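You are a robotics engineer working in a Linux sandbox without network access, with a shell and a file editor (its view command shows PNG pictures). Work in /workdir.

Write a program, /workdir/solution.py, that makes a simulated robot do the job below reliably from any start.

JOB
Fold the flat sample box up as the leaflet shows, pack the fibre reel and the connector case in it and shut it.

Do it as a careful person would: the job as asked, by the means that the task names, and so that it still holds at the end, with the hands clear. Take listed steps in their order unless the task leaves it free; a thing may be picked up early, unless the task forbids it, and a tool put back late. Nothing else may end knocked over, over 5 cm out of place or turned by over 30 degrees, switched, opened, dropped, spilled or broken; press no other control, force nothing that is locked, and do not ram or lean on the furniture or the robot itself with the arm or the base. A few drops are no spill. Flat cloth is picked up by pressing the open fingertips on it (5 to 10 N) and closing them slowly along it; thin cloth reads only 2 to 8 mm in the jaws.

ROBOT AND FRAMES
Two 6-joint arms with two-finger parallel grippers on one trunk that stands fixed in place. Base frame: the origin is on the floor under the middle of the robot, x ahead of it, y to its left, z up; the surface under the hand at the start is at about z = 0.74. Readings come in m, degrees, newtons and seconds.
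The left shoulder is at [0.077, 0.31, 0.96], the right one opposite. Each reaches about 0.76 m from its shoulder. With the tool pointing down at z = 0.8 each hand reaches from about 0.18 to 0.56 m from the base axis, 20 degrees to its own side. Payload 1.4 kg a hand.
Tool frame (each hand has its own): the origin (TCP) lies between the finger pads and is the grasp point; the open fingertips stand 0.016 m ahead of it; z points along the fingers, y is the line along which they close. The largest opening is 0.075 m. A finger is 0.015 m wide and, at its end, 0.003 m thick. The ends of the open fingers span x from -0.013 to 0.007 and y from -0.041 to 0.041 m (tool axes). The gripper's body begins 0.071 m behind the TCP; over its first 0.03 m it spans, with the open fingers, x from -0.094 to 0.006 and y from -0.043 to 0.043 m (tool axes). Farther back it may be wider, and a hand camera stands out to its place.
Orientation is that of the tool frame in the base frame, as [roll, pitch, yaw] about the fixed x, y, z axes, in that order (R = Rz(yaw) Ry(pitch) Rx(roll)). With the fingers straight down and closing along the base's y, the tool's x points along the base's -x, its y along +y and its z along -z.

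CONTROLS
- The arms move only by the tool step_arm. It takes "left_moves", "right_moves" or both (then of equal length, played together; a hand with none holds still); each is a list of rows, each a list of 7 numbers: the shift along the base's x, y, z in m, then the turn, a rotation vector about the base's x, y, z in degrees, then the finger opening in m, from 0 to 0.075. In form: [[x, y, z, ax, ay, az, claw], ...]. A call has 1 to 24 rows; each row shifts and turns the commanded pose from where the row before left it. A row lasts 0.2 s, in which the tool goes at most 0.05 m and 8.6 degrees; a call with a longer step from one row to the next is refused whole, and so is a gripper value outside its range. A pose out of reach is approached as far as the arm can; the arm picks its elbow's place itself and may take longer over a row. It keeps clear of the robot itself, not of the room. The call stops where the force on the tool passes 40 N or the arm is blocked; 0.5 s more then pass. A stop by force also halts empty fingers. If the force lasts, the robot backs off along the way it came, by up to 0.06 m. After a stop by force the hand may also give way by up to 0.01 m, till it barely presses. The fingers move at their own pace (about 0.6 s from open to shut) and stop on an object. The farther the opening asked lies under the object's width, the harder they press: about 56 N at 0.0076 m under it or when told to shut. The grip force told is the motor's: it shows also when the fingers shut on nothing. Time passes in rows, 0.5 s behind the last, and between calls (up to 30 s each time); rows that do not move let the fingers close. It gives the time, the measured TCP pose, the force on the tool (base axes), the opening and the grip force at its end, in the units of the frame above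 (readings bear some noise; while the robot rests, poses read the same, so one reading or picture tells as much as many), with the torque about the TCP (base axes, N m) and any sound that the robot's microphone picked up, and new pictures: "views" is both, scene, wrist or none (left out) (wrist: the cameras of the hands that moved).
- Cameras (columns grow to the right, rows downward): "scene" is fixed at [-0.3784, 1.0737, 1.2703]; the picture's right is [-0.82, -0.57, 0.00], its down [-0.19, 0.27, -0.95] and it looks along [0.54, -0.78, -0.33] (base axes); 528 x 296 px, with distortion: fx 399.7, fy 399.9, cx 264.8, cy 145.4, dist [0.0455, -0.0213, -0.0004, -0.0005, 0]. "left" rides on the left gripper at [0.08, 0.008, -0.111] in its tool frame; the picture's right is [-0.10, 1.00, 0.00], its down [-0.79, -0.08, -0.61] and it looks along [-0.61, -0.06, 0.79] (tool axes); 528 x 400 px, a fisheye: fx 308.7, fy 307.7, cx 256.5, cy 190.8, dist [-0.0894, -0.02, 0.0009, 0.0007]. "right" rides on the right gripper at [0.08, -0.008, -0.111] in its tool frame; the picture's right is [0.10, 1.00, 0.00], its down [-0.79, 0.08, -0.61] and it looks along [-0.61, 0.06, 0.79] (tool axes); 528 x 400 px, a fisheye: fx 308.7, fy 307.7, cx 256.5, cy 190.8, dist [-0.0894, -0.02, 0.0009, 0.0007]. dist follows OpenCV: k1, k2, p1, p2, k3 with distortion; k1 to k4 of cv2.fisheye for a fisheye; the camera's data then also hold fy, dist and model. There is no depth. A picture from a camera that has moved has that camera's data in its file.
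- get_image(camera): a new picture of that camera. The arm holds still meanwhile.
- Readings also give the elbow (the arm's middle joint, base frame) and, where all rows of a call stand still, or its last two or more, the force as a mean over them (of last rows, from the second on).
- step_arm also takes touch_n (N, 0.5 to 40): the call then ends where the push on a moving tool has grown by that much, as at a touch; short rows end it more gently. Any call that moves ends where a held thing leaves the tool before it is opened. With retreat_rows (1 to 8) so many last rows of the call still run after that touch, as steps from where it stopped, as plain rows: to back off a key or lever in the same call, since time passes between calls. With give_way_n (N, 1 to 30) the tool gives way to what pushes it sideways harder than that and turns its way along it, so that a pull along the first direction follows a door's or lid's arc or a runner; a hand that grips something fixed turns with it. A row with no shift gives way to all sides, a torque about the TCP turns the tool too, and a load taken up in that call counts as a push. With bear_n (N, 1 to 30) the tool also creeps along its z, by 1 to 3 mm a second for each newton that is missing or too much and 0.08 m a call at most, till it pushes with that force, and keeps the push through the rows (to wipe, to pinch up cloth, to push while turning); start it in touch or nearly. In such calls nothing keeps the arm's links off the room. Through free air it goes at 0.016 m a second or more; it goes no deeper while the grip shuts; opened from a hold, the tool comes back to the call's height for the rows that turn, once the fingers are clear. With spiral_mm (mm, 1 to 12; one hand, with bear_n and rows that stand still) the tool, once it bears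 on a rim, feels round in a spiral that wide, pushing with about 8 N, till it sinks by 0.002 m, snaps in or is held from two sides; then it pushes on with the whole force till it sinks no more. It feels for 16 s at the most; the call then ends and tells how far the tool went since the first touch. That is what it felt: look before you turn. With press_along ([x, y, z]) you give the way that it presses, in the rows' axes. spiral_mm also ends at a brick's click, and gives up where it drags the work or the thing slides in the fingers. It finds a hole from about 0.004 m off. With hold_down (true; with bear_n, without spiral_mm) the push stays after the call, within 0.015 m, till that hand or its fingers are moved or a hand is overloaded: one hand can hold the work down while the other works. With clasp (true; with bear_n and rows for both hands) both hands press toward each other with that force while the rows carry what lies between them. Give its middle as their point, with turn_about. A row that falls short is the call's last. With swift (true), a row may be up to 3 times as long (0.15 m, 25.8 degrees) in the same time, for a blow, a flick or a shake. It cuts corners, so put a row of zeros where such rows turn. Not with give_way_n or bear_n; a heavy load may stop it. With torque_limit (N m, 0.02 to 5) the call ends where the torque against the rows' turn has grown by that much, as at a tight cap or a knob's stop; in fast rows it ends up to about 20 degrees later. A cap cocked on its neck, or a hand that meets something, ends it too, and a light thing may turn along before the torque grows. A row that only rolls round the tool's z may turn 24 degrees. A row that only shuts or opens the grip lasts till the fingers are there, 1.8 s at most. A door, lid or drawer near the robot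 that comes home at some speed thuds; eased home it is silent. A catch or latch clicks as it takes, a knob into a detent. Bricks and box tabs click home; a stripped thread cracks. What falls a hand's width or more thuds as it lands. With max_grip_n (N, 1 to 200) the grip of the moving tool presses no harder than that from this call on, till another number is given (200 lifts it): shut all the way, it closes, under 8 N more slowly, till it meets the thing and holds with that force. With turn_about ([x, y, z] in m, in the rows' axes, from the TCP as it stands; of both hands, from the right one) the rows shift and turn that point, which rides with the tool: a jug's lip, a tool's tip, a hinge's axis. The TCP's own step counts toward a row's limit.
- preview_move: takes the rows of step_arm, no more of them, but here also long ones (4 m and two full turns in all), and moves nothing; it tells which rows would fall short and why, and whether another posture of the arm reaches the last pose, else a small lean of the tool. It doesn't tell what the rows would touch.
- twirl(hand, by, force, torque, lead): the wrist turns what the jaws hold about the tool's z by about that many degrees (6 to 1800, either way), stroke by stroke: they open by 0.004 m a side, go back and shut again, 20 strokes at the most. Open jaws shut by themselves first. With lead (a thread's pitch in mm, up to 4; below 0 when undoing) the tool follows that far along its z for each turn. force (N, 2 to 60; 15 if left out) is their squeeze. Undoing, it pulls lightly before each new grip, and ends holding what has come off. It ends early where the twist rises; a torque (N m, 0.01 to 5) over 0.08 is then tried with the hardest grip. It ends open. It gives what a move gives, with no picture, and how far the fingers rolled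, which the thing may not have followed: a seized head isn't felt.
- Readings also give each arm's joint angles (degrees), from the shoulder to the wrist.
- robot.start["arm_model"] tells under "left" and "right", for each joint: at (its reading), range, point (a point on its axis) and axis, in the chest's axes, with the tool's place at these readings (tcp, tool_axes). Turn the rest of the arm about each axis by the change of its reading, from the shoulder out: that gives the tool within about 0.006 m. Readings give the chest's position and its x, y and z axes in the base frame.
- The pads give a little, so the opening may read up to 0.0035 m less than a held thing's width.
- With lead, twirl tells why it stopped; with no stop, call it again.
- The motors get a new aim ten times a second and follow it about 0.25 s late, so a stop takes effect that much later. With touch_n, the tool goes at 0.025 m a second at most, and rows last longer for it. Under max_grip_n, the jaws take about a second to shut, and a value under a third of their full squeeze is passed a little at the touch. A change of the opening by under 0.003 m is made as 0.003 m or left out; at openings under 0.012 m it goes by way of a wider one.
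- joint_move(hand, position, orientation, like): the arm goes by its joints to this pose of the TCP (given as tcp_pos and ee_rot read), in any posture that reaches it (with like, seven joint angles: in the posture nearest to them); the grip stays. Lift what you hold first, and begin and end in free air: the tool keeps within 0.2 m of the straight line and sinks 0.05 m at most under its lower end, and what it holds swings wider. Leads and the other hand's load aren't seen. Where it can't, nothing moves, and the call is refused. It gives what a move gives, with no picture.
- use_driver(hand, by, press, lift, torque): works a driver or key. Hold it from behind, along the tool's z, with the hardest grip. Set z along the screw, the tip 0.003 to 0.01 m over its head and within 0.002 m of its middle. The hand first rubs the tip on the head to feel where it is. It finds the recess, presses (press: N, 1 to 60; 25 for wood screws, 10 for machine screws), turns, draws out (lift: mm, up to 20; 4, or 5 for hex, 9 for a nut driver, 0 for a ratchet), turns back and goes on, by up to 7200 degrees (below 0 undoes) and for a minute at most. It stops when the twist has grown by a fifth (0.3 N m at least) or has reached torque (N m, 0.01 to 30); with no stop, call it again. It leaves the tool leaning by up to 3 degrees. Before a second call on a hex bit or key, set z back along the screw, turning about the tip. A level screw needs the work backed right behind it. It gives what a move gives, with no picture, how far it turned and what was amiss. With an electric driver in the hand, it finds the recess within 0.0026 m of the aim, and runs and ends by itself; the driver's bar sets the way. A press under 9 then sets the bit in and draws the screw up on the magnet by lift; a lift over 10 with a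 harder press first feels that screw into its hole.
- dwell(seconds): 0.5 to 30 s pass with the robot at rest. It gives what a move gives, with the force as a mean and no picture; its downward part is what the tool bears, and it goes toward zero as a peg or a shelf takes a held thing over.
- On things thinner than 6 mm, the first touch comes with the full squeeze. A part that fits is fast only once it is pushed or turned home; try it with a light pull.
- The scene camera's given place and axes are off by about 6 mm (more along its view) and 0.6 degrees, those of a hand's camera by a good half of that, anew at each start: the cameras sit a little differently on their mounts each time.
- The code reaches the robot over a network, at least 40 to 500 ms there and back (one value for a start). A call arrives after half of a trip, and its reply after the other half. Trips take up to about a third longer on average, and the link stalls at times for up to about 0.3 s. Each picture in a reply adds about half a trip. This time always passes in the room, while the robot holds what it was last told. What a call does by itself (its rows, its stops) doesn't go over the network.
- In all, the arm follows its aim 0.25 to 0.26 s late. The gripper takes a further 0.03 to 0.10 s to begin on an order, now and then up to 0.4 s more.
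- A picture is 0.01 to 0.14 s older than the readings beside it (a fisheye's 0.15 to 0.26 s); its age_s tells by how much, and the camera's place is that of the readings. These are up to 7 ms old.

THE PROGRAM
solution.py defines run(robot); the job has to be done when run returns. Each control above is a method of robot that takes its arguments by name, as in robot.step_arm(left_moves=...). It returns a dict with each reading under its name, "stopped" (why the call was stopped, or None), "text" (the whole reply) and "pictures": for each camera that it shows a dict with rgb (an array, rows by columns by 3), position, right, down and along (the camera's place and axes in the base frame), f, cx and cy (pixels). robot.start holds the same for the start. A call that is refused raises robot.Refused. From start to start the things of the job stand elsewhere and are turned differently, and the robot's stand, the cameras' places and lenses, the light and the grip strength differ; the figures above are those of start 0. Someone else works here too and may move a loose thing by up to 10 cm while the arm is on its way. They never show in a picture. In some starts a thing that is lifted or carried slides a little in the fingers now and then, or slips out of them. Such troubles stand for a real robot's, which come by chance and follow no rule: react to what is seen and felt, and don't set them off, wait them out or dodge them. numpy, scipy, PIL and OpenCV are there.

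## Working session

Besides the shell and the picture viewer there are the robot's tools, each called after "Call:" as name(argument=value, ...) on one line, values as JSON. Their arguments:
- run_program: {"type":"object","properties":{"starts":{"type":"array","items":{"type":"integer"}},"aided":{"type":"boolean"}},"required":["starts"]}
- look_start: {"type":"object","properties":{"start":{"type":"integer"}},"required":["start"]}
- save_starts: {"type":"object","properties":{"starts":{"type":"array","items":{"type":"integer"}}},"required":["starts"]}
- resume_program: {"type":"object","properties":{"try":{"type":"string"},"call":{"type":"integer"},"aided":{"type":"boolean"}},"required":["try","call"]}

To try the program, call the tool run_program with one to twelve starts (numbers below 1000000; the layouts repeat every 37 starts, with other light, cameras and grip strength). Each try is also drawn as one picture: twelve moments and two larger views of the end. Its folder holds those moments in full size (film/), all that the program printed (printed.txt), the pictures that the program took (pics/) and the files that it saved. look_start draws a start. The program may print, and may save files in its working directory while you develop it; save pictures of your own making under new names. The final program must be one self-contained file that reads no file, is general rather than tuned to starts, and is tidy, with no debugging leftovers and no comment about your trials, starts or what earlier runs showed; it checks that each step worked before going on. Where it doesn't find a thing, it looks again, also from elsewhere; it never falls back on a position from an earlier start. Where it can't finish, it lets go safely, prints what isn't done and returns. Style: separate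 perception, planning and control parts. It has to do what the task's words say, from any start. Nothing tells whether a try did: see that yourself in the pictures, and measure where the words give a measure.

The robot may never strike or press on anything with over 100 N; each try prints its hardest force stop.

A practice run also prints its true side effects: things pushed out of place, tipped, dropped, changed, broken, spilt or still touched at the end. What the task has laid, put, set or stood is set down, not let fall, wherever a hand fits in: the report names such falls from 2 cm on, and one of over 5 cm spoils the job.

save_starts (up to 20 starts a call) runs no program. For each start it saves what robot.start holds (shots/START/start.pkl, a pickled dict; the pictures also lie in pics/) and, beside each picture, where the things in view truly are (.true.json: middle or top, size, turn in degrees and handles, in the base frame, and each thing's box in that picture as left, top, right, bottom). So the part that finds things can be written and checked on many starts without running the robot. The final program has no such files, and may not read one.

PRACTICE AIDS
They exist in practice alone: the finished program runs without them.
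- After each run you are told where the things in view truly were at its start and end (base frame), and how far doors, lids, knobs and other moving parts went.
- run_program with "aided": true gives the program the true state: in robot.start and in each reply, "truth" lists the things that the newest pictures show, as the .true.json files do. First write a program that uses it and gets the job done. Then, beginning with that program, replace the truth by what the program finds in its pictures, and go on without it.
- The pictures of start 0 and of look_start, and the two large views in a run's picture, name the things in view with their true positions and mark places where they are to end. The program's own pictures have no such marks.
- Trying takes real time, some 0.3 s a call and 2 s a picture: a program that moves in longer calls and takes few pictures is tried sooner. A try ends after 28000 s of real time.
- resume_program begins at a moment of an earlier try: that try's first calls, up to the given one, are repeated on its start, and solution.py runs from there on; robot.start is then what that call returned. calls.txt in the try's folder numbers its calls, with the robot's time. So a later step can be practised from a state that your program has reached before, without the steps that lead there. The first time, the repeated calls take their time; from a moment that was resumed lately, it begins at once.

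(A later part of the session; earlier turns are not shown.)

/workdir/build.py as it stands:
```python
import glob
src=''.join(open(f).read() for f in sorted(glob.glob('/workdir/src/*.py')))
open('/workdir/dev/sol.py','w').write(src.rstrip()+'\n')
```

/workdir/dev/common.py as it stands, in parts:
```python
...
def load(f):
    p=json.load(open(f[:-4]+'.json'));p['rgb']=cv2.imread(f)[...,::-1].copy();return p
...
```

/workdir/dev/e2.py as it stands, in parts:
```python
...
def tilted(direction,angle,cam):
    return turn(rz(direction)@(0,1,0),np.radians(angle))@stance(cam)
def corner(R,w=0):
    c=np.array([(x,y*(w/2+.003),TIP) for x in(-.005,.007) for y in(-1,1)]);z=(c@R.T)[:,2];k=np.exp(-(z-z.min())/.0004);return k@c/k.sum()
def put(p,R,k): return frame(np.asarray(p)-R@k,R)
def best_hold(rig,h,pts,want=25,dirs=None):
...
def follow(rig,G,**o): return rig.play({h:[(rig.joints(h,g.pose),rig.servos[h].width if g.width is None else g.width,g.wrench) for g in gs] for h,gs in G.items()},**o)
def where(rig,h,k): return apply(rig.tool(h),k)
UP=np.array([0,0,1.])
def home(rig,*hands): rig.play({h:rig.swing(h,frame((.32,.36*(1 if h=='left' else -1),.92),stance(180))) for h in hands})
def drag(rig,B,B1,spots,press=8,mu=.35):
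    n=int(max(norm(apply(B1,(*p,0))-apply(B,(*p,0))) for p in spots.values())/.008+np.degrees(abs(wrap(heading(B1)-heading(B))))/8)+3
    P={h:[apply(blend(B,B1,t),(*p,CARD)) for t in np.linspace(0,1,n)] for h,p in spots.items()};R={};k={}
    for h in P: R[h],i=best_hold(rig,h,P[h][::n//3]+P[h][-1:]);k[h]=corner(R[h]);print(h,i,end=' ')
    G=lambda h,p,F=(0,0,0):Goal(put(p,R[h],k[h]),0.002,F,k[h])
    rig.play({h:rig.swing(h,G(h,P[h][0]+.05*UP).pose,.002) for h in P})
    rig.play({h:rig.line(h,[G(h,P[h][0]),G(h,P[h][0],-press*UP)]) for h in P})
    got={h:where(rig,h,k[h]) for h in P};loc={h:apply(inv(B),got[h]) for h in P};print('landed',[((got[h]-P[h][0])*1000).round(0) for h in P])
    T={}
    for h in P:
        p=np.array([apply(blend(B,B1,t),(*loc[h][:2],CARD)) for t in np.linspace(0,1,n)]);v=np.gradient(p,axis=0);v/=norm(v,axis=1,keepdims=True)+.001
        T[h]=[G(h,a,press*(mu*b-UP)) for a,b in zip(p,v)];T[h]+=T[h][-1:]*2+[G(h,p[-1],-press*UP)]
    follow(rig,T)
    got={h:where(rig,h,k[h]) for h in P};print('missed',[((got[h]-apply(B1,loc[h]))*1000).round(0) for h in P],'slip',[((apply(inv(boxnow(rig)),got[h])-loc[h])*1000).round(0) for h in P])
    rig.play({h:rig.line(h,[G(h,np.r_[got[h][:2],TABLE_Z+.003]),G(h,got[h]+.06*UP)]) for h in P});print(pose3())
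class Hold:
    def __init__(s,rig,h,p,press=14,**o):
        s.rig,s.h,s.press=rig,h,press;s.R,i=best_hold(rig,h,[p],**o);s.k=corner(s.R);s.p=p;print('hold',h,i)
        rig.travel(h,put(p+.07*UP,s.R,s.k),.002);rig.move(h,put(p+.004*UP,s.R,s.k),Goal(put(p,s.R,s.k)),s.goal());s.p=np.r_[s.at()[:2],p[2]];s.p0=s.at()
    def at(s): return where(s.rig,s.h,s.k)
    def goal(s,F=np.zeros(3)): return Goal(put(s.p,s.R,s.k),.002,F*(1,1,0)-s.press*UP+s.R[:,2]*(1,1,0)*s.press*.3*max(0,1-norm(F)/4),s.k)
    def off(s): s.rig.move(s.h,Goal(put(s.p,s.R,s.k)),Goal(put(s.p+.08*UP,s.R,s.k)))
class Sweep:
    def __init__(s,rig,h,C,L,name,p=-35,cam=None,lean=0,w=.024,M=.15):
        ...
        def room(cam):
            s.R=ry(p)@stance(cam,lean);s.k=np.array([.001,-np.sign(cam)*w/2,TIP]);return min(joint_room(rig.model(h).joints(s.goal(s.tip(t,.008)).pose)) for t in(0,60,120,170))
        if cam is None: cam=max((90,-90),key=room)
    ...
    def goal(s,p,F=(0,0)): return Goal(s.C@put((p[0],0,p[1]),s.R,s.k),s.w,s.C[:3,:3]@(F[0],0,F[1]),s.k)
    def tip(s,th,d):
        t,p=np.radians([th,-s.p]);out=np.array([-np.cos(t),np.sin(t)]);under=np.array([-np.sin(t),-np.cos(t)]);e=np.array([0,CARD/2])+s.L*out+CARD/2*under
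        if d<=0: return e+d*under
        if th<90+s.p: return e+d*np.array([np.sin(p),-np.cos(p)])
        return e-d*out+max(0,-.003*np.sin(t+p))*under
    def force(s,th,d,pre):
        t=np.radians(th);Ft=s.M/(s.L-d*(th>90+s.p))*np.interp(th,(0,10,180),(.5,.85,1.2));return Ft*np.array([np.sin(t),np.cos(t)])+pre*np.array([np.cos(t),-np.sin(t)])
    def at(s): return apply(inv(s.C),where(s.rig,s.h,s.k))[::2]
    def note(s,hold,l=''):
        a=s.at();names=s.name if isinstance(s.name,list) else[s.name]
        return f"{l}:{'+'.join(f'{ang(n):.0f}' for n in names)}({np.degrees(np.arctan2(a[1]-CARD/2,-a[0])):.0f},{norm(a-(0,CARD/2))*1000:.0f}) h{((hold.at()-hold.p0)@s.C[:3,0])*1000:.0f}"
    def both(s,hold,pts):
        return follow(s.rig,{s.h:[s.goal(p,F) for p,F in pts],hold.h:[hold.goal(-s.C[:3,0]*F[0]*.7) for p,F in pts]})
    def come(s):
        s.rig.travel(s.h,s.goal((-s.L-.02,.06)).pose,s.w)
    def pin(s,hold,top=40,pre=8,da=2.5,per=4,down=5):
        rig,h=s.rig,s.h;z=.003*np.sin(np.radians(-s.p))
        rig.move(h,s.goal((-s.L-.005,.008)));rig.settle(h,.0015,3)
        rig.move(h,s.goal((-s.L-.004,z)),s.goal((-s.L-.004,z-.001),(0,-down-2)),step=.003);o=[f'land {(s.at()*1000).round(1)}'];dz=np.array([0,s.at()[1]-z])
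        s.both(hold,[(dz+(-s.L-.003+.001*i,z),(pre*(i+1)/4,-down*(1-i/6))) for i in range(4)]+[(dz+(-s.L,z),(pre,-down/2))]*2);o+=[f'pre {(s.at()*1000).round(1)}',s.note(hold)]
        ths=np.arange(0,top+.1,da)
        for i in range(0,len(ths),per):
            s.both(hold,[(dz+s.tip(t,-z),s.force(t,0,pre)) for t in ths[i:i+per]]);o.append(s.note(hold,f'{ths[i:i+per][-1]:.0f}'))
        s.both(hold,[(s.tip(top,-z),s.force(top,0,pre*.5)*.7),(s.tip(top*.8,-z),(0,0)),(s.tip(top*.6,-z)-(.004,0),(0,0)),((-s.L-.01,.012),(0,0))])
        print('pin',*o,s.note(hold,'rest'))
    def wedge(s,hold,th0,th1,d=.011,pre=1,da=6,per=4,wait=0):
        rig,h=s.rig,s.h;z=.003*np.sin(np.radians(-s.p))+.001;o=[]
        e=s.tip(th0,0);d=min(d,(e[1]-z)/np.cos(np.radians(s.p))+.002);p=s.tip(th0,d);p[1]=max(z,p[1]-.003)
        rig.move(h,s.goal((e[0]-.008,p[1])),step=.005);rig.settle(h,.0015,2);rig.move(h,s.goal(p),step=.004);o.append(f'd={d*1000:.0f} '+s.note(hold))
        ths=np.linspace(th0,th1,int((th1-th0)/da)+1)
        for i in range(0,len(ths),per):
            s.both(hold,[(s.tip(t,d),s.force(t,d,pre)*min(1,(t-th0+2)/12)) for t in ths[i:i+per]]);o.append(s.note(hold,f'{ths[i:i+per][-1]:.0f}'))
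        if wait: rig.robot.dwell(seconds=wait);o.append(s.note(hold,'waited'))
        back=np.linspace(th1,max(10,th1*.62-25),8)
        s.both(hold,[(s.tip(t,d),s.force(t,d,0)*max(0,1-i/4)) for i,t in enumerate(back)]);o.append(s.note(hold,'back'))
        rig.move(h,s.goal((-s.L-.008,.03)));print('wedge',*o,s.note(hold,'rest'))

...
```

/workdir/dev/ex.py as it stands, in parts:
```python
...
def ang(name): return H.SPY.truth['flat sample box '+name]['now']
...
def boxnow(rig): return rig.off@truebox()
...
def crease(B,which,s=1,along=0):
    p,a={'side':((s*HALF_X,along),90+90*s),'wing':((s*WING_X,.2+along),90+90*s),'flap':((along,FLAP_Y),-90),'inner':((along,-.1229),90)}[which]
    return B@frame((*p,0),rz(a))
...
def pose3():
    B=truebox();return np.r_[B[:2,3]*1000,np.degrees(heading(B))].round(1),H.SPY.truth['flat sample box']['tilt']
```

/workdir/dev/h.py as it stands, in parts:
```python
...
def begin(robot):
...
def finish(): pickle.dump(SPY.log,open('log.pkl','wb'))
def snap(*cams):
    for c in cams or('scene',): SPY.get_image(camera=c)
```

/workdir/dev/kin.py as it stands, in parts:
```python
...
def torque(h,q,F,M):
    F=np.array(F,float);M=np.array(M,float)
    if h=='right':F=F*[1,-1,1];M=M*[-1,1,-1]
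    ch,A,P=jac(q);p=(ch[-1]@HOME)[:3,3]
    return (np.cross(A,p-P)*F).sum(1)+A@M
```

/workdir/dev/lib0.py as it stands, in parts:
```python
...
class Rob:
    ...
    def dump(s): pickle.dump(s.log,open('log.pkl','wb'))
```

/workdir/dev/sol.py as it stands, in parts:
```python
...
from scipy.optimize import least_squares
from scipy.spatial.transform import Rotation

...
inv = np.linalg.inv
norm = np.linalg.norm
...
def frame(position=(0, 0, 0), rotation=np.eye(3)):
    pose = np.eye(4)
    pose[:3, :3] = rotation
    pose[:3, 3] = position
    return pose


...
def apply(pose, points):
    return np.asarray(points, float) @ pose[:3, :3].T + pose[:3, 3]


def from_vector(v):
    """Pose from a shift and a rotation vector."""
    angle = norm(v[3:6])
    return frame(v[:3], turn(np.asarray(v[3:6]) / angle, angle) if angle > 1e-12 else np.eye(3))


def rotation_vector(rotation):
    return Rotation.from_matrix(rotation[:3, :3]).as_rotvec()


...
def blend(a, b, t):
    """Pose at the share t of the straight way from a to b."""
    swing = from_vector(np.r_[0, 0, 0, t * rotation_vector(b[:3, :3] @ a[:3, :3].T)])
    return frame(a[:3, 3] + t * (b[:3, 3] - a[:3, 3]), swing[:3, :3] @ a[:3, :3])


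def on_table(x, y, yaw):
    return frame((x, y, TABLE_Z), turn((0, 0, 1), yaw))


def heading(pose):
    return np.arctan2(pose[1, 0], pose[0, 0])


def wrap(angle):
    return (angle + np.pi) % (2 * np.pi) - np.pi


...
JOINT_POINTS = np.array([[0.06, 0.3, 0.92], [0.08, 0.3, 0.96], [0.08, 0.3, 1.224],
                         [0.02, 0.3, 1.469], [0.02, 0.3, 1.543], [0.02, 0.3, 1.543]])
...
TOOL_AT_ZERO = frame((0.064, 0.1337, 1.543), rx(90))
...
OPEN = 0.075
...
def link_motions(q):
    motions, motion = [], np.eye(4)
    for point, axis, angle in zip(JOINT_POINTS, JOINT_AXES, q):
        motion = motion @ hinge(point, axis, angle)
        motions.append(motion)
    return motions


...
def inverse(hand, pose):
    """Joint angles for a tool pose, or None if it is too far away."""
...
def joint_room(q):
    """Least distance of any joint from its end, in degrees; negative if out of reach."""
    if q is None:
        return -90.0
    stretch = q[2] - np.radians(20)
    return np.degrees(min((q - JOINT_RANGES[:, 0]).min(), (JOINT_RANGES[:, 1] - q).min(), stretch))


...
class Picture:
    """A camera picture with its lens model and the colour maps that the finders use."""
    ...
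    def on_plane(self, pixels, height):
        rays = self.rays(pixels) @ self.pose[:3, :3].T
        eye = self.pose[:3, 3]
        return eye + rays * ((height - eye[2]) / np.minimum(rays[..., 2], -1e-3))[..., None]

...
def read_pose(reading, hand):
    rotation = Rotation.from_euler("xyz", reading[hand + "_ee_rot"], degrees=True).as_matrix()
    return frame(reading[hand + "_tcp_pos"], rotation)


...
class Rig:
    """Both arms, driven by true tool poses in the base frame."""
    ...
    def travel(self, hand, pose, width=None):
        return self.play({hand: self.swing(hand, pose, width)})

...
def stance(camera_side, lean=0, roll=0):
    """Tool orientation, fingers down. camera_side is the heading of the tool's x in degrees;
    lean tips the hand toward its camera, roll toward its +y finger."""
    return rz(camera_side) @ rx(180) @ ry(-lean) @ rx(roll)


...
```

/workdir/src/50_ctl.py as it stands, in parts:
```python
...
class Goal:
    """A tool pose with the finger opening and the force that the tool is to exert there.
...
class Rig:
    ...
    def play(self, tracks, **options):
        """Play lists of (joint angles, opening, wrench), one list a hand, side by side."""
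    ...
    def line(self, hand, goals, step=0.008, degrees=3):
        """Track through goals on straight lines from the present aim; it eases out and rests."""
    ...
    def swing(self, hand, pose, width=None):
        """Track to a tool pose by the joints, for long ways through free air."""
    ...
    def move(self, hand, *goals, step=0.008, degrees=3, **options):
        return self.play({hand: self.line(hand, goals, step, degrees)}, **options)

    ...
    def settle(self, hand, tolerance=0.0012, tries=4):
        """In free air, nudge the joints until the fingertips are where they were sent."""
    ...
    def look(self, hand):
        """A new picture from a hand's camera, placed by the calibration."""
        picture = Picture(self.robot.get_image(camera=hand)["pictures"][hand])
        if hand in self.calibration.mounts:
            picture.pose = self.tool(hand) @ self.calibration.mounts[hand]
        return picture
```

```bash
cd /workdir
python3 - <<'E'
import pickle,numpy as np,sys
sys.path.insert(0,'dev');from sol import *
p=Picture(pickle.load(open('shots/1/start.pkl','rb'))['pictures']['scene'])
print(p.on_plane(np.array([(126,209),(250,150),(335,285),(405,165)]),.74).round(3))
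s=open('dev/e2.py').read()
a=s.index('def drag(');b=s.index('class Hold')
s=s[:a]+'''def drag(rig,B,B1,spots,press=8,mu=.55):
    n=int(max(norm(apply(B1,(*p,0))-apply(B,(*p,0))) for p in spots.values())/.008+np.degrees(abs(wrap(heading(B1)-heading(B))))/8)+3
    mid=frame((*np.mean(list(spots.values()),0),0));path=[blend(B@mid,B1@mid,t)@inv(mid) for t in np.linspace(0,1,n)]
    P={h:[apply(M,(*p,CARD)) for M in path] for h,p in spots.items()};R={};k={}
    for h in P: R[h],i=best_hold(rig,h,P[h][::n//3]+P[h][-1:],want=15);k[h]=corner(R[h]);print(h,i,end=' ')
    G=lambda h,p,F=(0,0,0):Goal(put(p,R[h],k[h]),0.002,F,k[h])
    rig.play({h:rig.swing(h,G(h,P[h][0]+.06*UP).pose,.002) for h in P})
    rig.play({h:rig.line(h,[G(h,P[h][0]),G(h,P[h][0],-press*UP)]) for h in P})
    got={h:where(rig,h,k[h]) for h in P};loc={h:apply(inv(B),got[h]) for h in P};print('landed',[((got[h]-P[h][0])*1000).round(0) for h in P])
    P={h:np.array([apply(M,(*loc[h][:2],CARD)) for M in path]) for h in P};V={h:np.gradient(P[h],axis=0) for h in P}
    spin=np.gradient(np.unwrap([heading(M) for M in path]));lever=P['left']-P['right'];side=np.cross(UP,lever)/(lever**2).sum(1)[:,None]
    speed={h:np.hypot(norm(V[h],axis=1),spin*.08)+1e-5 for h in P};torque=sum(.08**2*spin/speed[h] for h in P)
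    F={h:press*(mu*(V[h]/speed[h][:,None]+side*torque[:,None]*(1 if h=='left' else -1))-UP) for h in P}
    for i in range(0,n,12):
        follow(rig,{h:[G(h,a,f) for a,f in zip(P[h][i:i+12],F[h][i:i+12])] for h in P});got={h:where(rig,h,k[h]) for h in P}
        print(' lag',[((P[h][i:i+12][-1]-got[h])*1000).round(0) for h in P],'slip',[((apply(inv(boxnow(rig)),got[h])-loc[h])*1000).round(0)[:2] for h in P])
    rig.play({h:rig.line(h,[G(h,np.r_[got[h][:2],TABLE_Z+.003]),G(h,got[h]+.07*UP)]) for h in P});print(pose3())
'''+s[b:]
a=s.index('    def pin(');b=s.index('    def wedge(')
s=s[:a]+'''    def pin(s,hold,top=42,pre=8,da=2.5,per=5,down=6):
        rig,h=s.rig,s.h
        rig.move(h,s.goal((-s.L-.005,.008)));rig.settle(h,.0015,3)
        rig.move(h,s.goal((-s.L-.004,0)),s.goal((-s.L-.004,-.001),(0,-down)),step=.003);o=[f'land {(s.at()*1000).round(1)}'];dz=np.array([0,s.at()[1]])
        s.both(hold,[(dz+(-s.L-.003+.001*i,-.001),(pre*(i+1)/4,-down)) for i in range(4)]+[(dz+(-s.L,-.001),(pre,-down))]*2+[(dz+(-s.L,0),(pre,-down/2))]*2);o+=[f'pre {(s.at()*1000).round(1)}',s.note(hold)]
        ths=np.arange(0,top+.1,da)
        for i in range(0,len(ths),per):
            s.both(hold,[(dz+s.tip(t,0),s.force(t,0,pre)) for t in ths[i:i+per]]);o.append(s.note(hold,f'{ths[i:i+per][-1]:.0f}'))
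        s.both(hold,[(s.tip(top,0),s.force(top,0,pre*.5)*.7),(s.tip(top*.8,0),(0,0)),(s.tip(top*.6,0)-(.004,0),(0,0)),((-s.L-.01,.015),(0,0))])
        print('pin',*o,s.note(hold,'rest'))
'''+s[b:]
s=s.replace("s.k=np.array([.001,-np.sign(cam)*w/2,TIP]);return","s.k=np.array([.001,-np.sign(cam)*w/2 if w>.005 else np.sign(cam)*.004,TIP]);return")
s=s.replace("for t in(0,60,120,170))","for t in((0,60,120,170) if w>.005 else(0,45)))")
s=s.replace("Ft=s.M/(s.L-d*(th>90+s.p))*np.interp(th,(0,10,180),(.5,.85,1.2))","Ft=s.M/(s.L-d*(th>90+s.p))*np.interp(th,(0,10,180),(.4,1,1))")
s+='''
def fold(rig,h,o,which,sg,along,L,name,spot,th=170,M=.15,lean=0,p=-35):
    C=lambda:crease(boxnow(rig),which,sg,along);H_=Hold(rig,o,apply(boxnow(rig),(*spot,CARD)),want=25)
    S=Sweep(rig,h,C(),L,name,p=1,w=.002,M=M,lean=lean);S.come();name=name if isinstance(name,str) else name[0]
    for i in range(3):
        if ang(name)>8: break
        S.C=C();S.pin(H_)
    S=Sweep(rig,h,C(),L,S.name,p=p,M=M*.7,lean=lean);S.come();S.wedge(H_,ang(name),th,d=.009,per=5,da=6);H_.off();print(pose3())
'''
open('dev/e2.py','w').write(s)
E
cat > solution.py <<'E'
import sys; sys.path.insert(0,'/workdir/dev')
from e2 import *
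def run(robot):
    spy,rig,label=begin(robot)
    try:
        rig.move('right',Goal(rig.aim('right')),Goal(frame((0,0,.04))@rig.aim('right')));home(rig,*HANDS)
        drag(rig,boxnow(rig),on_table(.32,.06,np.radians(-90)),{'left':(-.05,.21),'right':(.07,-.0)});snap();home(rig,*HANDS)
        ck(rig,'turned')
        fold(rig,'left','right','side',-1,.02,.043,'left side',(-.015,.02));snap();ck(rig,'s1')
        fold(rig,'right','left','side',1,.02,.043,'right side',(.015,.02));snap();ck(rig,'s2')
    finally: finish()
E
```

```text
[[ 0.647  0.332  0.74 ]
 [ 0.591 -0.071  0.74 ]
 [ 0.196  0.328  0.74 ]
 [ 0.178 -0.182  0.74 ]]
```

Call:
resume_program(try="034_start1", call=272, aided=true)

```text
start 1: the program crashed; ended at 569 s after 58 calls; force stops 0; side effects: sample box is still touched; picture: runs/035_start1/film.png
truly, at the start (base frame, m): flat sample box middle [0.434, 0.067, 0.741], turned -3.0 degrees; fibre reel middle [0.481, -0.137, 0.753], turned -35.0 degrees; flat sample box inside top [0.435, 0.068, 0.743], turned -3.0 degrees; connector case middle [0.465, -0.249, 0.752], turned 51.0 degrees; flat sample box left side middle [0.326, 0.072, 0.741], turned to 0.0 degrees (shut 90.0, open 0.0); flat sample box left back ear middle [0.332, 0.17, 0.741], turned to 0.0 degrees (shut 90.0, open 0.0); flat sample box back wall middle [0.44, 0.165, 0.741], turned to -0.0 degrees (shut 90.0, open 0.0); flat sample box left front ear middle [0.321, -0.028, 0.741], turned to -0.0 degrees (shut 90.0, open 0.0); flat sample box left lid wing middle [0.347, 0.266, 0.741], turned to 0.0 degrees (shut 90.0, open 0.0); flat sample box front wall middle [0.429, -0.032, 0.741], turned to -0.0 degrees (shut 90.0, open 0.0); flat sample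 box lid middle [0.445, 0.258, 0.741], turned to 0.0 degrees (shut 90.0, open 0.0); flat sample box wall top middle [0.428, -0.056, 0.741], turned to -0.0 degrees (shut 90.0, open 0.0); flat sample box inner wall middle [0.427, -0.081, 0.741], turned to 0.0 degrees (shut 90.0, open 0.0); flat sample box right side middle [0.542, 0.061, 0.741], turned to 0.0 degrees (shut 90.0, open 0.0); flat sample box right back ear middle [0.547, 0.158, 0.741], turned to 0.0 degrees (shut 90.0, open 0.0); flat sample box lid flap middle [0.449, 0.346, 0.741], turned to 0.0 degrees (shut 90.0, open 0.0)
truly, at the end (base frame, m): flat sample box middle [0.336, 0.014, 0.741], turned -60.0 degrees; fibre reel middle [0.481, -0.184, 0.753], turned -33.0 degrees; flat sample box inside top [0.337, 0.014, 0.743], turned -60.0 degrees; flat sample box left side middle [0.282, 0.107, 0.744], turned to 6.7 degrees (shut 90.0, open 0.0); flat sample box back wall middle [0.421, 0.063, 0.741], turned to 0.0 degrees (shut 90.0, open 0.0); flat sample box left back ear middle [0.367, 0.156, 0.744], turned to 0.0 degrees (shut 90.0, open 0.0); flat sample box front wall middle [0.251, -0.036, 0.742], turned to 0.0 degrees (shut 90.0, open 0.0); flat sample box right side middle [0.39, -0.08, 0.742], turned to 0.0 degrees (shut 90.0, open 0.0); flat sample box wall top middle [0.229, -0.048, 0.742], turned to 0.0 degrees (shut 90.0, open 0.0); flat sample box right back ear middle [0.474, -0.031, 0.742], turned to 0.0 degrees (shut 90.0, open 0.0); flat sample box left front ear middle [0.195, 0.057, 0.744], turned to 0.0 degrees (shut 90.0, open 0.0); flat sample box inner wall middle [0.208, -0.06, 0.742], turned to 0.0 degrees (shut 90.0, open 0.0); flat sample box right front ear middle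 [0.303, -0.13, 0.742], turned to 0.0 degrees (shut 90.0, open 0.0); flat sample box left lid wing middle [0.455, 0.196, 0.742], turned to 0.1 degrees (shut 90.0, open 0.0); flat sample box lid middle [0.502, 0.109, 0.741], turned to -0.0 degrees (shut 90.0, open 0.0); flat sample box right lid wing middle [0.553, 0.026, 0.742], turned to 0.1 degrees (shut 90.0, open 0.0)
truly, parts that move: flat sample box left side turns from 90 (shut) to 0 (open) degrees: 0 at the start, 0 to 21.3 on the way, 6.7 at the end; flat sample box left back ear turns from 90 (shut) to 0 (open) degrees: 0 at the start, 0 to 0 on the way, 0 at the end; flat sample box back wall turns from 90 (shut) to 0 (open) degrees: -0 at the start, -0.1 to -0 on the way, 0 at the end; flat sample box left front ear turns from 90 (shut) to 0 (open) degrees: -0 at the start, -0 to -0 on the way, 0 at the end; flat sample box left lid wing turns from 90 (shut) to 0 (open) degrees: 0 at the start, 0 to 0.1 on the way, 0.1 at the end; flat sample box front wall turns from 90 (shut) to 0 (open) degrees: -0 at the start, -0 to -0 on the way, 0 at the end; flat sample box lid turns from 90 (shut) to 0 (open) degrees: 0 at the start, 0 to 0 on the way, -0 at the end; flat sample box wall top turns from 90 (shut) to 0 (open) degrees: -0 at the start, -0 to -0 on the way, 0 at the end
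resumed 034_start1/ck_flap.pkl
left (115, 15, 0, 38) right (115, 15, 0, 47) landed [array([-6.,  0.,  0.]), array([-5., -3., -2.])]
 lag [array([-2.,  6., -1.]), array([13.,  9.,  1.])] slip [array([18.,  8.]), array([-15., -10.])]
 lag [array([-5.,  4., -1.]), array([11.,  6.,  1.])] slip [array([47., 17.]), array([-30., -19.])]
 lag [array([-10.,   1.,  -1.]), array([12.,  3.,  0.])] slip [array([73., 25.]), array([-46., -24.])]
 lag [array([-12.,   4.,  -0.]), array([13., -0.,  1.])] slip [array([84., 26.]), array([-56., -26.])]
(array([336. ,  16. , -60.3]), 0)
CK turned call 285
hold right (115, 25, 0, 70)
sweep left side -90 46
pin land [-48.8   0.9] pre [-43.6   1.5] :0(-0,44) h-1 10:8(10,43) h-1 22:13(15,42) h-1 35:18(20,42) h-1 40:18(20,42) h-1 rest:4(9,58) h1
pin land [-45.7   0.8] pre [-43.9   1.6] :0(0,44) h-0 10:9(10,43) h-0 22:15(16,43) h-1 35:20(21,43) h-0 40:21(22,43) h0 rest:6(8,59) h1
  !! 321 stopped in row 1 (left hand): the arm was blocked (hand on something outside); the commanded pose is now the measured one []
pin land [-45.5   1. ] pre [-44.    1.3] :0(-0,44) h0 10:7(8,43) h0 22:12(14,43) h0 35:17(18,43) h0 40:7(17,44) h2 rest:7(17,57) h1
sweep left side -90 19
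  !! 324 None ["left row 9 (row 9: the arm would meet the robot's body; short by 0.004 m and 0.0 degrees)"]
  !! 325 None ["left row 4 (row 4: the arm would meet the robot's body; short by 0.004 m and 0.0 degrees)"]
  !! 326 None ["left row 1 (row 1: the arm would meet the robot's body; short by 0.028 m and 5.0 degrees)"]
  !! 328 None ['left row 2 (row 2: the arm would meet the other arm; short by 0.003 m and 0.0 degrees)']
  !! 329 None ['left row 1 (row 1: the arm would meet the other arm; short by 0.015 m and 4.0 degrees)', 'right row 1 (row 1: the arm would meet the other arm; short by 0.043 m and 8.0 degrees)']
  !! 330 None ['left row 1 (row 1: the arm would meet the other arm; short by 0.032 m and 6.0 degrees)', 'right row 1 (row 1: the arm would meet the other arm; short by 0.018 m and 3.0 degrees)']
too many
```

```bash
cd /workdir; python3 - <<'E'
import pickle,numpy as np,sys
sys.path.insert(0,'dev');from sol import *
np.set_printoptions(suppress=True,linewidth=200,precision=1)
L=pickle.load(open('runs/035_start1/log.pkl','rb'))
for i,(n,name,kw,r,sv) in enumerate(L[:-1]):
    if 288<n<303 or 316<n<323:
        aim=sv['left'][0];q=np.radians(np.delete(r['left_joint angles'],2))
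        T={t['name']:t for t in r.get('truth',[])}
        print(n,np.degrees(q),np.degrees(aim-q),r['left_force'],r['left_moment'],r['right_force'],r['stopped'] and 1)
E
python3 dev/v.py 35 -6 film n=3
```

```text
289 [ 25.6  13.8 129.5  35.2  88.5  53.5] [ 0.2 -0.4  0.2 -0.3 -0.3  0.4] [1.3, 0.4, 3.5] [-0.04, 0.09, -0.05] [-1.4, -3.5, 17.9] None
290 [ 27.3  24.7 130.4  23.5  88.4  55.6] [ 0.4 -0.1 -0.4 -0.1 -0.3  0.3] [-3.3, 2.9, 2.1] [-0.01, 0.05, -0.1] [-1.9, -3.6, 18.2] None
291 [ 28.   24.7 130.3  23.2  88.5  56. ] [-0.3 -0.1 -0.3  0.2 -0.4 -0.1] [-3.3, 2.7, 1.4] [-0.03, 0.05, -0.03] [-1.7, -3.7, 17.9] None
292 [ 26.9  24.7 130.   23.1  87.2  55.9] [ 0.8 -0.1 -0.   0.3  0.9 -0. ] [-4.1, 1.4, 0.7] [0.11, 0.01, -0.07] [-1.0, -3.6, 17.5] None
293 [ 27.7  24.6 129.9  23.7  88.6  55.9] [-0.  -0.   0.1 -0.3 -0.5 -0. ] [-1.6, 2.9, -0.1] [-0.12, -0.04, -0.04] [-1.3, -4.1, 18.5] None
294 [ 27.9  26.2 130.   22.   88.7  56. ] [-0.1  0.2  0.1 -0.6 -0.6  0. ] [0.3, 2.9, 12.4] [-0.03, 0.17, -0.04] [-0.6, -2.3, 17.4] None
295 [ 28.6  26.3 128.9  22.4  89.1  56.6] [-0.4  0.3  0.2 -0.1 -1.  -0.2] [-6.9, 8.3, 0.6] [0.06, -0.05, -0.05] [6.8, -0.2, 9.5] None
296 [ 28.6  24.8 128.8  23.5  89.   56.7] [-0.4  0.4 -0.   0.5 -0.9 -0.3] [-3.0, 7.5, -6.1] [0.15, -0.14, -0.09] [8.2, -0.5, 8.6] None
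297 [ 28.7  24.2 128.5  24.3  89.   56.9] [-0.3 -0.4 -0.6  2.  -0.9 -0.2] [-4.0, 8.3, -8.1] [0.1, -0.08, -0.11] [7.8, -1.3, 9.2] None
298 [ 28.8  23.8 127.9  25.5  89.   57.1] [ 0.  -0.9 -1.4  3.1 -0.9 -0.1] [-4.2, 8.6, -7.7] [0.04, -0.05, -0.1] [6.6, -1.6, 9.5] None
299 [ 28.8  23.8 127.7  25.7  89.   57.2] [ 0.2 -1.1 -1.9  3.7 -0.9  0.1] [-4.1, 9.1, -7.8] [-0.01, -0.03, -0.09] [7.4, -1.0, 10.0] None
300 [ 26.6  22.8 131.9  23.   88.   54.1] [ 0.5 -0.2 -1.2  1.6  0.2  1.2] [4.6, -3.3, -3.2] [0.01, 0.1, 0.06] [1.9, 1.2, 7.4] None
301 [ 27.7  25.6 130.2  21.5  88.   55.9] [ 0.1 -0.9 -0.4  2.   0.1  0.1] [-3.9, 2.7, 2.6] [0.0, 0.08, -0.06] [2.8, 1.6, 9.0] None
302 [ 28.1  24.9 130.1  21.9  88.2  55.9] [-0.3 -0.2 -0.3  1.6 -0.1  0.1] [0.4, 0.2, -5.0] [-0.11, -0.03, -0.03] [3.4, 1.9, 8.2] None
317 [ 28.7  26.3 129.   22.1  88.6  56.9] [-0.1  0.3 -0.   0.3 -0.5  0.1] [-4.3, 11.3, 2.8] [-0.01, 0.08, -0.11] [7.1, -2.1, 8.3] None
318 [ 28.7  25.  128.9  23.1  88.6  57. ] [-0.1  0.2 -0.3  1.  -0.5  0. ] [-3.8, 9.1, -4.4] [0.1, -0.09, -0.1] [5.3, -4.1, 8.8] None
319 [ 28.8  24.2 128.8  23.8  88.6  57.3] [ 0.  -0.3 -1.1  2.6 -0.5 -0.1] [-3.9, 10.4, -6.0] [-0.02, -0.05, -0.1] [4.6, -3.8, 9.2] None
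320 [ 29.   23.9 128.1  25.1  88.6  57.6] [ 0.2 -0.9 -1.8  3.5 -0.5  0. ] [-4.5, 10.7, -6.8] [0.03, -0.05, -0.11] [4.8, -5.2, 8.7] None
321 [ 28.9  24.2 128.2  25.5  88.8  57.4] [ 0.5 -1.5 -2.5  4.  -0.7  0.4] [0.3, -1.1, -1.1] [0.01, 0.04, -0.03] [-0.5, -1.1, 2.6] 1
322 [ 28.   22.  130.8  25.8  87.4  55.9] [-0.5  0.7 -0.2 -1.1  0.7  0. ] [3.9, -3.4, -2.2] [0.01, 0.06, 0.06] [-3.0, -6.1, 15.3] None
6 (330, 1584, 3)
```

View /tmp/v.png

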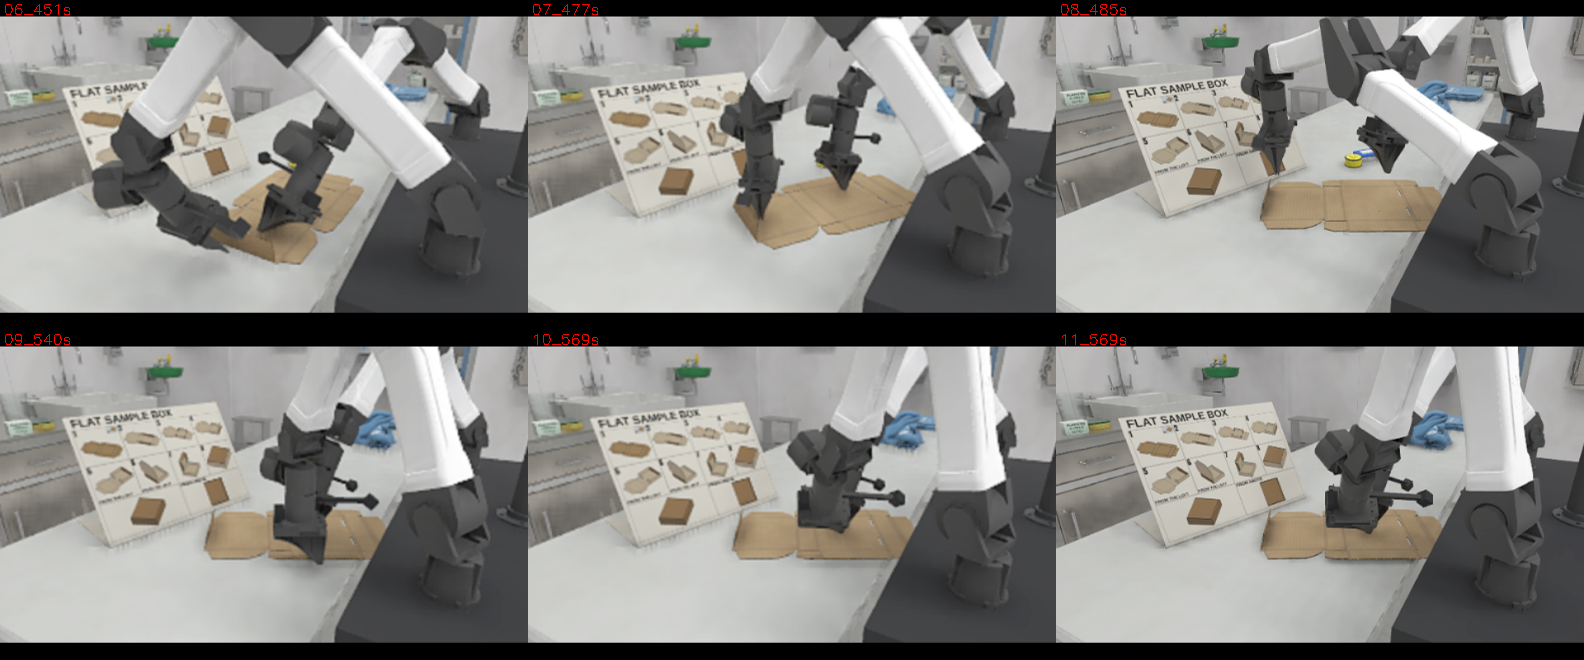

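```bash
cd /workdir; cat > dev/offs.py <<'E'
import pickle,numpy as np,sys,glob
from sol import *
np.set_printoptions(suppress=True,linewidth=200,precision=1)
L=pickle.load(open(glob.glob(f'/workdir/runs/{int(sys.argv[1]):03d}_*')[0]+'/log.pkl','rb'));h=sys.argv[2];a,b=map(int,sys.argv[3:5])
# find the command at the first call that was stopped, then integrate backward and forward
idx=[i for i,x in enumerate(L) if x[1]=='step_arm' and h+'_moves' in x[2]]
C=None;t=0
for n,name,kw,r,sv in L:
    if name!='step_arm': continue
    if h+'_moves' in kw:
        if C is None: C=read_pose(r,h);P=C;continue
        o=[]
        for m in kw[h+'_moves']:
            C=frame(C[:3,3]+m[:3],from_vector(np.r_[0,0,0,np.radians(m[3:6])])[:3,:3]@C[:3,:3])
            o.append(f"{norm(C[:3,3]-P[:3,3])*1000:.0f}/{np.degrees(norm(rotation_vector(C@inv(P)))):.0f}")
        if a<=n<=b: print(n,round(r['time_s']-t,1),*o,np.degrees(inverse(h,C)-inverse(h,read_pose(r,h))),r['stopped'] and r['stopped'][:20])
    P=read_pose(r,h);t=r['time_s']
    if r['stopped'] and C is not None: C=P
E
cd dev; python3 offs.py 35 left 296 300;python3 offs.py 35 left 317 322; grep -h -i "blocked" ../runs/*/printed.txt | cut -c1-110 | sed 's/!! [0-9]* //' | sort | uniq -c
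```

```text
296 1.6 78/16 85/17 86/18 88/18 91/18 [  0.3  -2.   -3.6 -11.2  -5.7   2.1] None
297 1.6 88/18 89/18 89/18 90/18 91/18 [  0.5  -2.5  -4.  -10.2  -5.3   2.1] None
298 1.6 89/17 89/17 89/17 90/17 90/17 [ 0.8 -2.7 -4.4 -9.  -4.8  2.2] None
299 1.0 88/17 88/16 [ 1.  -2.8 -4.7 -8.3 -4.5  2.3] None
300 1.6 51/8 23/4 8/2 17/2 16/3 [-0.6 -1.3 -0.2 -1.1  0.7 -1.4] None
317 2.2 18/2 32/5 49/8 67/11 67/11 67/11 79/14 79/14 [ 1.3 -0.7 -4.  -8.9 -3.2  3. ] None
318 1.6 82/15 86/16 88/16 90/16 93/17 [ 1.4 -2.3 -4.9 -8.4 -4.7  3.2] None
319 1.6 90/16 90/16 91/16 92/16 92/16 [ 1.5 -2.6 -5.4 -7.4 -4.4  3.2] None
320 1.6 90/16 91/16 91/16 91/15 92/15 [ 1.8 -2.8 -5.9 -6.2 -3.8  3.2] None
321 0.8 90/15 90/15 [ 2.  -3.1 -6.4 -5.7 -3.7  3.5] stopped in row 1 (le
322 1.8 32/4 64/8 34/4 10/2 12/2 14/2 [-0.4 -1.4  1.  -1.3  0.  -1.2] None
      1   stopped in row 1 (left hand): the arm was blocked (hand on something outside); the commanded pose is 
      3   stopped in row 4 (right hand): the arm was blocked (hand on something outside); the commanded pose is 
      1   stopped in row 6 (right hand): the arm was blocked (hand on something outside); the commanded pose is
      1   stopped in row 6 (right hand): the arm was blocked (hand on something outside); the commanded pose is 
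      1   stopped in row 8 (right hand): the arm was blocked (hand on something outside); the commanded pose is 
```

```bash
cd /workdir
python3 - <<'E'
import pickle
g=pickle.load(open('dev/guard_samples.pkl','rb'));print(len(g),g[0])
E
ls runs | sed -n '24,27p'; cat runs/026_start1/solution.py | head -40
```

```text
310 (array([[-0.07671891,  0.9921096 , -0.09916027,  0.3699    ],
       [ 0.99705123,  0.07651253, -0.00588813,  0.0738    ],
       [ 0.00174533, -0.0993196 , -0.99505405,  0.8493    ],
       [ 0.        ,  0.        ,  0.        ,  1.        ]]), np.float64(0.075), array([[-0.04558067, -0.99868893,  0.02329873,  0.3900545 ],
       [-0.9726321 ,  0.04968662,  0.22697586, -0.12586541],
       [-0.22783591, -0.01231538, -0.97362166,  0.84627983],
       [ 0.        ,  0.        ,  0.        ,  1.        ]]), True, 0.008)
024_start1
025_start1
026_start1
027_start1
import sys; sys.path.insert(0,'/workdir/dev')
from ex import *
def run(robot):
    rng=np.random.default_rng(1);rig=Rig(robot);out=[]
    def row(a,b,w): return [float(v) for v in(*(b[:3,3]-a[:3,3]),*np.degrees(rotation_vector(b@inv(a))),w)]
    def orient(az,s):
        t=np.radians(rng.uniform(0,40));a=az+np.pi*(s<0)+rng.normal()*1.2
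        return turn((-np.sin(a),np.cos(a),0),t)@stance(s*rng.uniform(20,260))
    rig.travel('right',frame((.3,-.38,.95),stance(180)));n=0
    while n<16:
        c=np.array([rng.uniform(.32,.42),rng.uniform(0,.08),.85]);TL=frame(c,orient(np.pi/2,1));wl=rng.choice([0,OPEN])
        if joint_room(inverse('left',TL))<8: continue
        if not rig.travel('left',TL,wl): continue
        n+=1;m=0
        while m<30:
            az=np.radians(rng.uniform(20,160));u=np.array([np.cos(az),np.sin(az),0]);R=orient(az,-1);z=rng.uniform(-.04,.04)
            P=[frame(c-u*d+(0,0,z),R) for d in(.28,0)]
            if min(joint_room(inverse('right',T)) for T in P)<4: continue
            m+=1;T0=rig.servos['right'].command
            r=robot.preview_move(right_moves=[row(T0,P[0],OPEN)]+[row(P[0],blend(*P,1/23),OPEN)]*23)
            out.append((read_pose(rig.reading,'left'),rig.servos['left'].command,wl,P,r['text']))
    pickle.dump(out,open('guard.pkl','wb'))
```

```bash
cd /workdir; cat > src/15_hull.py <<'E'
def _balls(a, b, radius, count):
    return [(*point, radius) for point in np.linspace(a, b, count)]


FINGER_BALLS = np.array(
    _balls((-0.002, 0.001, 0.012), (0.003, 0.001, 0.012), 0.004, 2)
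    + _balls((-0.011, 0.002, 0.001), (0.002, 0.002, 0.001), 0.005, 2)
    + _balls((-0.022, 0.003, -0.014), (0, 0.003, -0.014), 0.007, 3)
    + _balls((-0.036, 0.008, -0.033), (-0.003, 0.008, -0.033), 0.010, 3)
    + _balls((-0.05, 0.013, -0.052), (-0.005, 0.013, -0.052), 0.012, 3))
CAMERA_BALLS = np.array([(0.093, 0, -0.126, 0.028)] + _balls((0, 0, -0.125), (0.055, 0, -0.125), 0.01, 3))
PALM_BALLS = np.array([(x, y, -0.076, 0.021) for x in (-0.078, -0.044, -0.01) for y in (-0.029, 0, 0.029)]
                      + _balls((-0.044, 0, -0.11), (-0.044, 0, -0.18), 0.034, 4))
LINK_BALLS = {
    1: np.array(_balls(JOINT_POINTS[1] + (0, 0, 0.08), JOINT_POINTS[2], 0.044, 5)),
    2: np.array(_balls(JOINT_POINTS[2] + (-0.05, 0, 0.02), JOINT_POINTS[3], 0.038, 7)
                + _balls(JOINT_POINTS[3] - (0, 0.015, 0), JOINT_POINTS[3] + (0, 0.015, 0), 0.038, 2)),
    3: np.array(_balls(JOINT_POINTS[4] + (0.012, 0, 0), JOINT_POINTS[4] - (0.055, 0, 0), 0.036, 3)
                + [(*(JOINT_POINTS[4] - (0.025, 0, 0.035)), 0.032)]),
}
FINGERS = slice(0, 2 * len(FINGER_BALLS))
BULK = slice(FINGERS.stop, None)
GUARDED = slice(FINGERS.stop + len(CAMERA_BALLS), None)
BODY_BLOCKS = np.array([[(-0.09, -0.435, 0.79), (0.162, 0.435, 0.865)],
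                        [(-0.08, -0.08, 0), (0.08, 0.08, 0.79)],
                        [(-0.09, -0.04, 0.86), (0, 0.04, 2)]])


def carried(pose, balls):
    return np.c_[apply(pose, balls[:, :3]), balls[:, 3]]


def hull(hand, q, width):
    """Balls (x, y, z, radius) that fill an arm: fingers, camera, palm, then the links."""
    motions = link_motions(q)
    finger = FINGER_BALLS + (0, width / 2, 0, 0)
    tool = np.r_[finger, finger * (1, -1, 1, 1), CAMERA_BALLS, PALM_BALLS]
    balls = np.concatenate([carried(motions[-1] @ TOOL_AT_ZERO, tool)]
                           + [carried(motions[link], own) for link, own in LINK_BALLS.items()])
    return balls if hand == "left" else balls * (1, -1, 1, 1)


def gap_between(a, b):
    return (cdist(a[:, :3], b[:, :3]) - a[:, 3:] - b[:, 3]).min()


def gap_to_block(balls, low, high):
    beyond = np.maximum(low - balls[:, :3], balls[:, :3] - high)
    return (norm(np.maximum(beyond, 0), axis=1) + np.minimum(beyond.max(1), 0) - balls[:, 3]).min()


E
sed -i 's/^from scipy.spatial.transform/from scipy.spatial.distance import cdist\nfrom scipy.spatial.transform/' src/00_head.py; python3 build.py; cat > solution.py <<'E'
import sys; sys.path.insert(0,'/workdir/dev')
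from e2 import *
def run(robot):
    rng=np.random.default_rng(1);rig=Rig(robot);out=[]
    def row(a,b,w): return [float(v) for v in(*(b[:3,3]-a[:3,3]),*np.degrees(rotation_vector(b@inv(a))),w)]
    rig.travel('right',frame((.35,-.45,.95),stance(180)));rig.travel('left',frame((.4,.2,.85),stance(150)))
    while len(out)<170:
        R=tilted(rng.uniform(60,260),rng.uniform(0,45),rng.uniform(30,290));y=rng.uniform(-.05,.42);z=rng.uniform(.74,.86)
        P=[frame((x,y,z),R) for x in(.42,.19)];w=rng.choice([.002,OPEN])
        if min(joint_room(inverse('left',blend(*P,t))) for t in(0,.3,.6,.8))<4: continue
        r=robot.preview_move(left_moves=[row(rig.servos['left'].command,P[0],w)]+[row(P[0],blend(*P,1/23),w)]*23)
        out.append((w,P,r['text']))
    pickle.dump(out,open('guard.pkl','wb'))
E
cd dev; python3 - <<'E'
import pickle,numpy as np
from sol import *
g=pickle.load(open('guard_samples.pkl','rb'))
A=[(gap_between(hull('left',inverse('left',a),w)[GUARDED],hull('right',inverse('right',b),OPEN)[GUARDED]),hit) for a,w,b,hit,st in g if inverse('right',b) is not None]
A=np.array(A);print(np.percentile(A[A[:,1]>0,0],[0,5,25,50,75,95,100]).round(3),(A[:,1]==0).sum(),np.sort(A[A[:,1]==0,0]).round(3)[:10])
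E
```

```text
Traceback (most recent call last):
  File "<stdin>", line 4, in <module>
ValueError: not enough values to unpack (expected 5, got 4)
```

Call:
run_program(starts=[1], aided=true)

```text
start 1: the program ran to its end; ended at 22 s after 172 calls; force stops 0; side effects: none; picture: runs/036_start1/film.png
truly, at the start (base frame, m): flat sample box middle [0.434, 0.067, 0.741], turned -3.0 degrees; fibre reel middle [0.481, -0.137, 0.753], turned -35.0 degrees; flat sample box inside top [0.435, 0.068, 0.743], turned -3.0 degrees; connector case middle [0.465, -0.249, 0.752], turned 51.0 degrees; flat sample box left side middle [0.326, 0.072, 0.741], turned to 0.0 degrees (shut 90.0, open 0.0); flat sample box left back ear middle [0.332, 0.17, 0.741], turned to 0.0 degrees (shut 90.0, open 0.0); flat sample box back wall middle [0.44, 0.165, 0.741], turned to -0.0 degrees (shut 90.0, open 0.0); flat sample box left front ear middle [0.321, -0.028, 0.741], turned to -0.0 degrees (shut 90.0, open 0.0); flat sample box left lid wing middle [0.347, 0.266, 0.741], turned to 0.0 degrees (shut 90.0, open 0.0); flat sample box front wall middle [0.429, -0.032, 0.741], turned to -0.0 degrees (shut 90.0, open 0.0); flat sample box lid middle [0.445, 0.258, 0.741], turned to 0.0 degrees (shut 90.0, open 0.0); flat sample box wall top middle [0.428, -0.056, 0.741], turned to -0.0 degrees (shut 90.0, open 0.0); flat sample box inner wall middle [0.427, -0.081, 0.741], turned to 0.0 degrees (shut 90.0, open 0.0); flat sample box right side middle [0.542, 0.061, 0.741], turned to 0.0 degrees (shut 90.0, open 0.0); flat sample box right back ear middle [0.547, 0.158, 0.741], turned to 0.0 degrees (shut 90.0, open 0.0); flat sample box lid flap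 middle [0.449, 0.346, 0.741], turned to 0.0 degrees (shut 90.0, open 0.0)
truly, at the end (base frame, m): flat sample box middle [0.434, 0.067, 0.741], turned -3.0 degrees; fibre reel middle [0.481, -0.137, 0.753], turned -35.0 degrees; flat sample box inside top [0.435, 0.068, 0.743], turned -3.0 degrees; connector case middle [0.465, -0.249, 0.752], turned 51.0 degrees; flat sample box back wall middle [0.44, 0.165, 0.741], turned to -0.0 degrees (shut 90.0, open 0.0); flat sample box lid middle [0.445, 0.258, 0.741], turned to 0.0 degrees (shut 90.0, open 0.0); flat sample box left back ear middle [0.332, 0.17, 0.741], turned to 0.0 degrees (shut 90.0, open 0.0); flat sample box left lid wing middle [0.347, 0.266, 0.741], turned to 0.0 degrees (shut 90.0, open 0.0); flat sample box lid flap middle [0.449, 0.346, 0.741], turned to 0.0 degrees (shut 90.0, open 0.0); flat sample box right lid wing middle [0.543, 0.255, 0.741], turned to 0.0 degrees (shut 90.0, open 0.0); flat sample box left side middle [0.326, 0.072, 0.741], turned to 0.0 degrees (shut 90.0, open 0.0); flat sample box right back ear middle [0.547, 0.158, 0.741], turned to 0.0 degrees (shut 90.0, open 0.0); flat sample box right side middle [0.542, 0.061, 0.741], turned to 0.0 degrees (shut 90.0, open 0.0); flat sample box front wall middle [0.429, -0.032, 0.741], turned to -0.0 degrees (shut 90.0, open 0.0); flat sample box left front ear middle [0.321, -0.028, 0.741], turned to -0.0 degrees (shut 90.0, open 0.0); flat sample box wall top middle [0.428, -0.056, 0.741], turned to -0.0 degrees (shut 90.0, open 0.0)
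truly, parts that move: flat sample box left side turns from 90 (shut) to 0 (open) degrees: 0 at the start, 0 to 0 on the way, 0 at the end; flat sample box left back ear turns from 90 (shut) to 0 (open) degrees: 0 at the start, 0 to 0 on the way, 0 at the end; flat sample box back wall turns from 90 (shut) to 0 (open) degrees: -0 at the start, -0 to -0 on the way, -0 at the end; flat sample box left front ear turns from 90 (shut) to 0 (open) degrees: -0 at the start, -0 to -0 on the way, -0 at the end; flat sample box left lid wing turns from 90 (shut) to 0 (open) degrees: 0 at the start, 0 to 0 on the way, 0 at the end; flat sample box front wall turns from 90 (shut) to 0 (open) degrees: -0 at the start, -0 to -0 on the way, -0 at the end; flat sample box lid turns from 90 (shut) to 0 (open) degrees: 0 at the start, 0 to 0 on the way, 0 at the end; flat sample box wall top turns from 90 (shut) to 0 (open) degrees: -0 at the start, -0 to -0 on the way, -0 at the end
```

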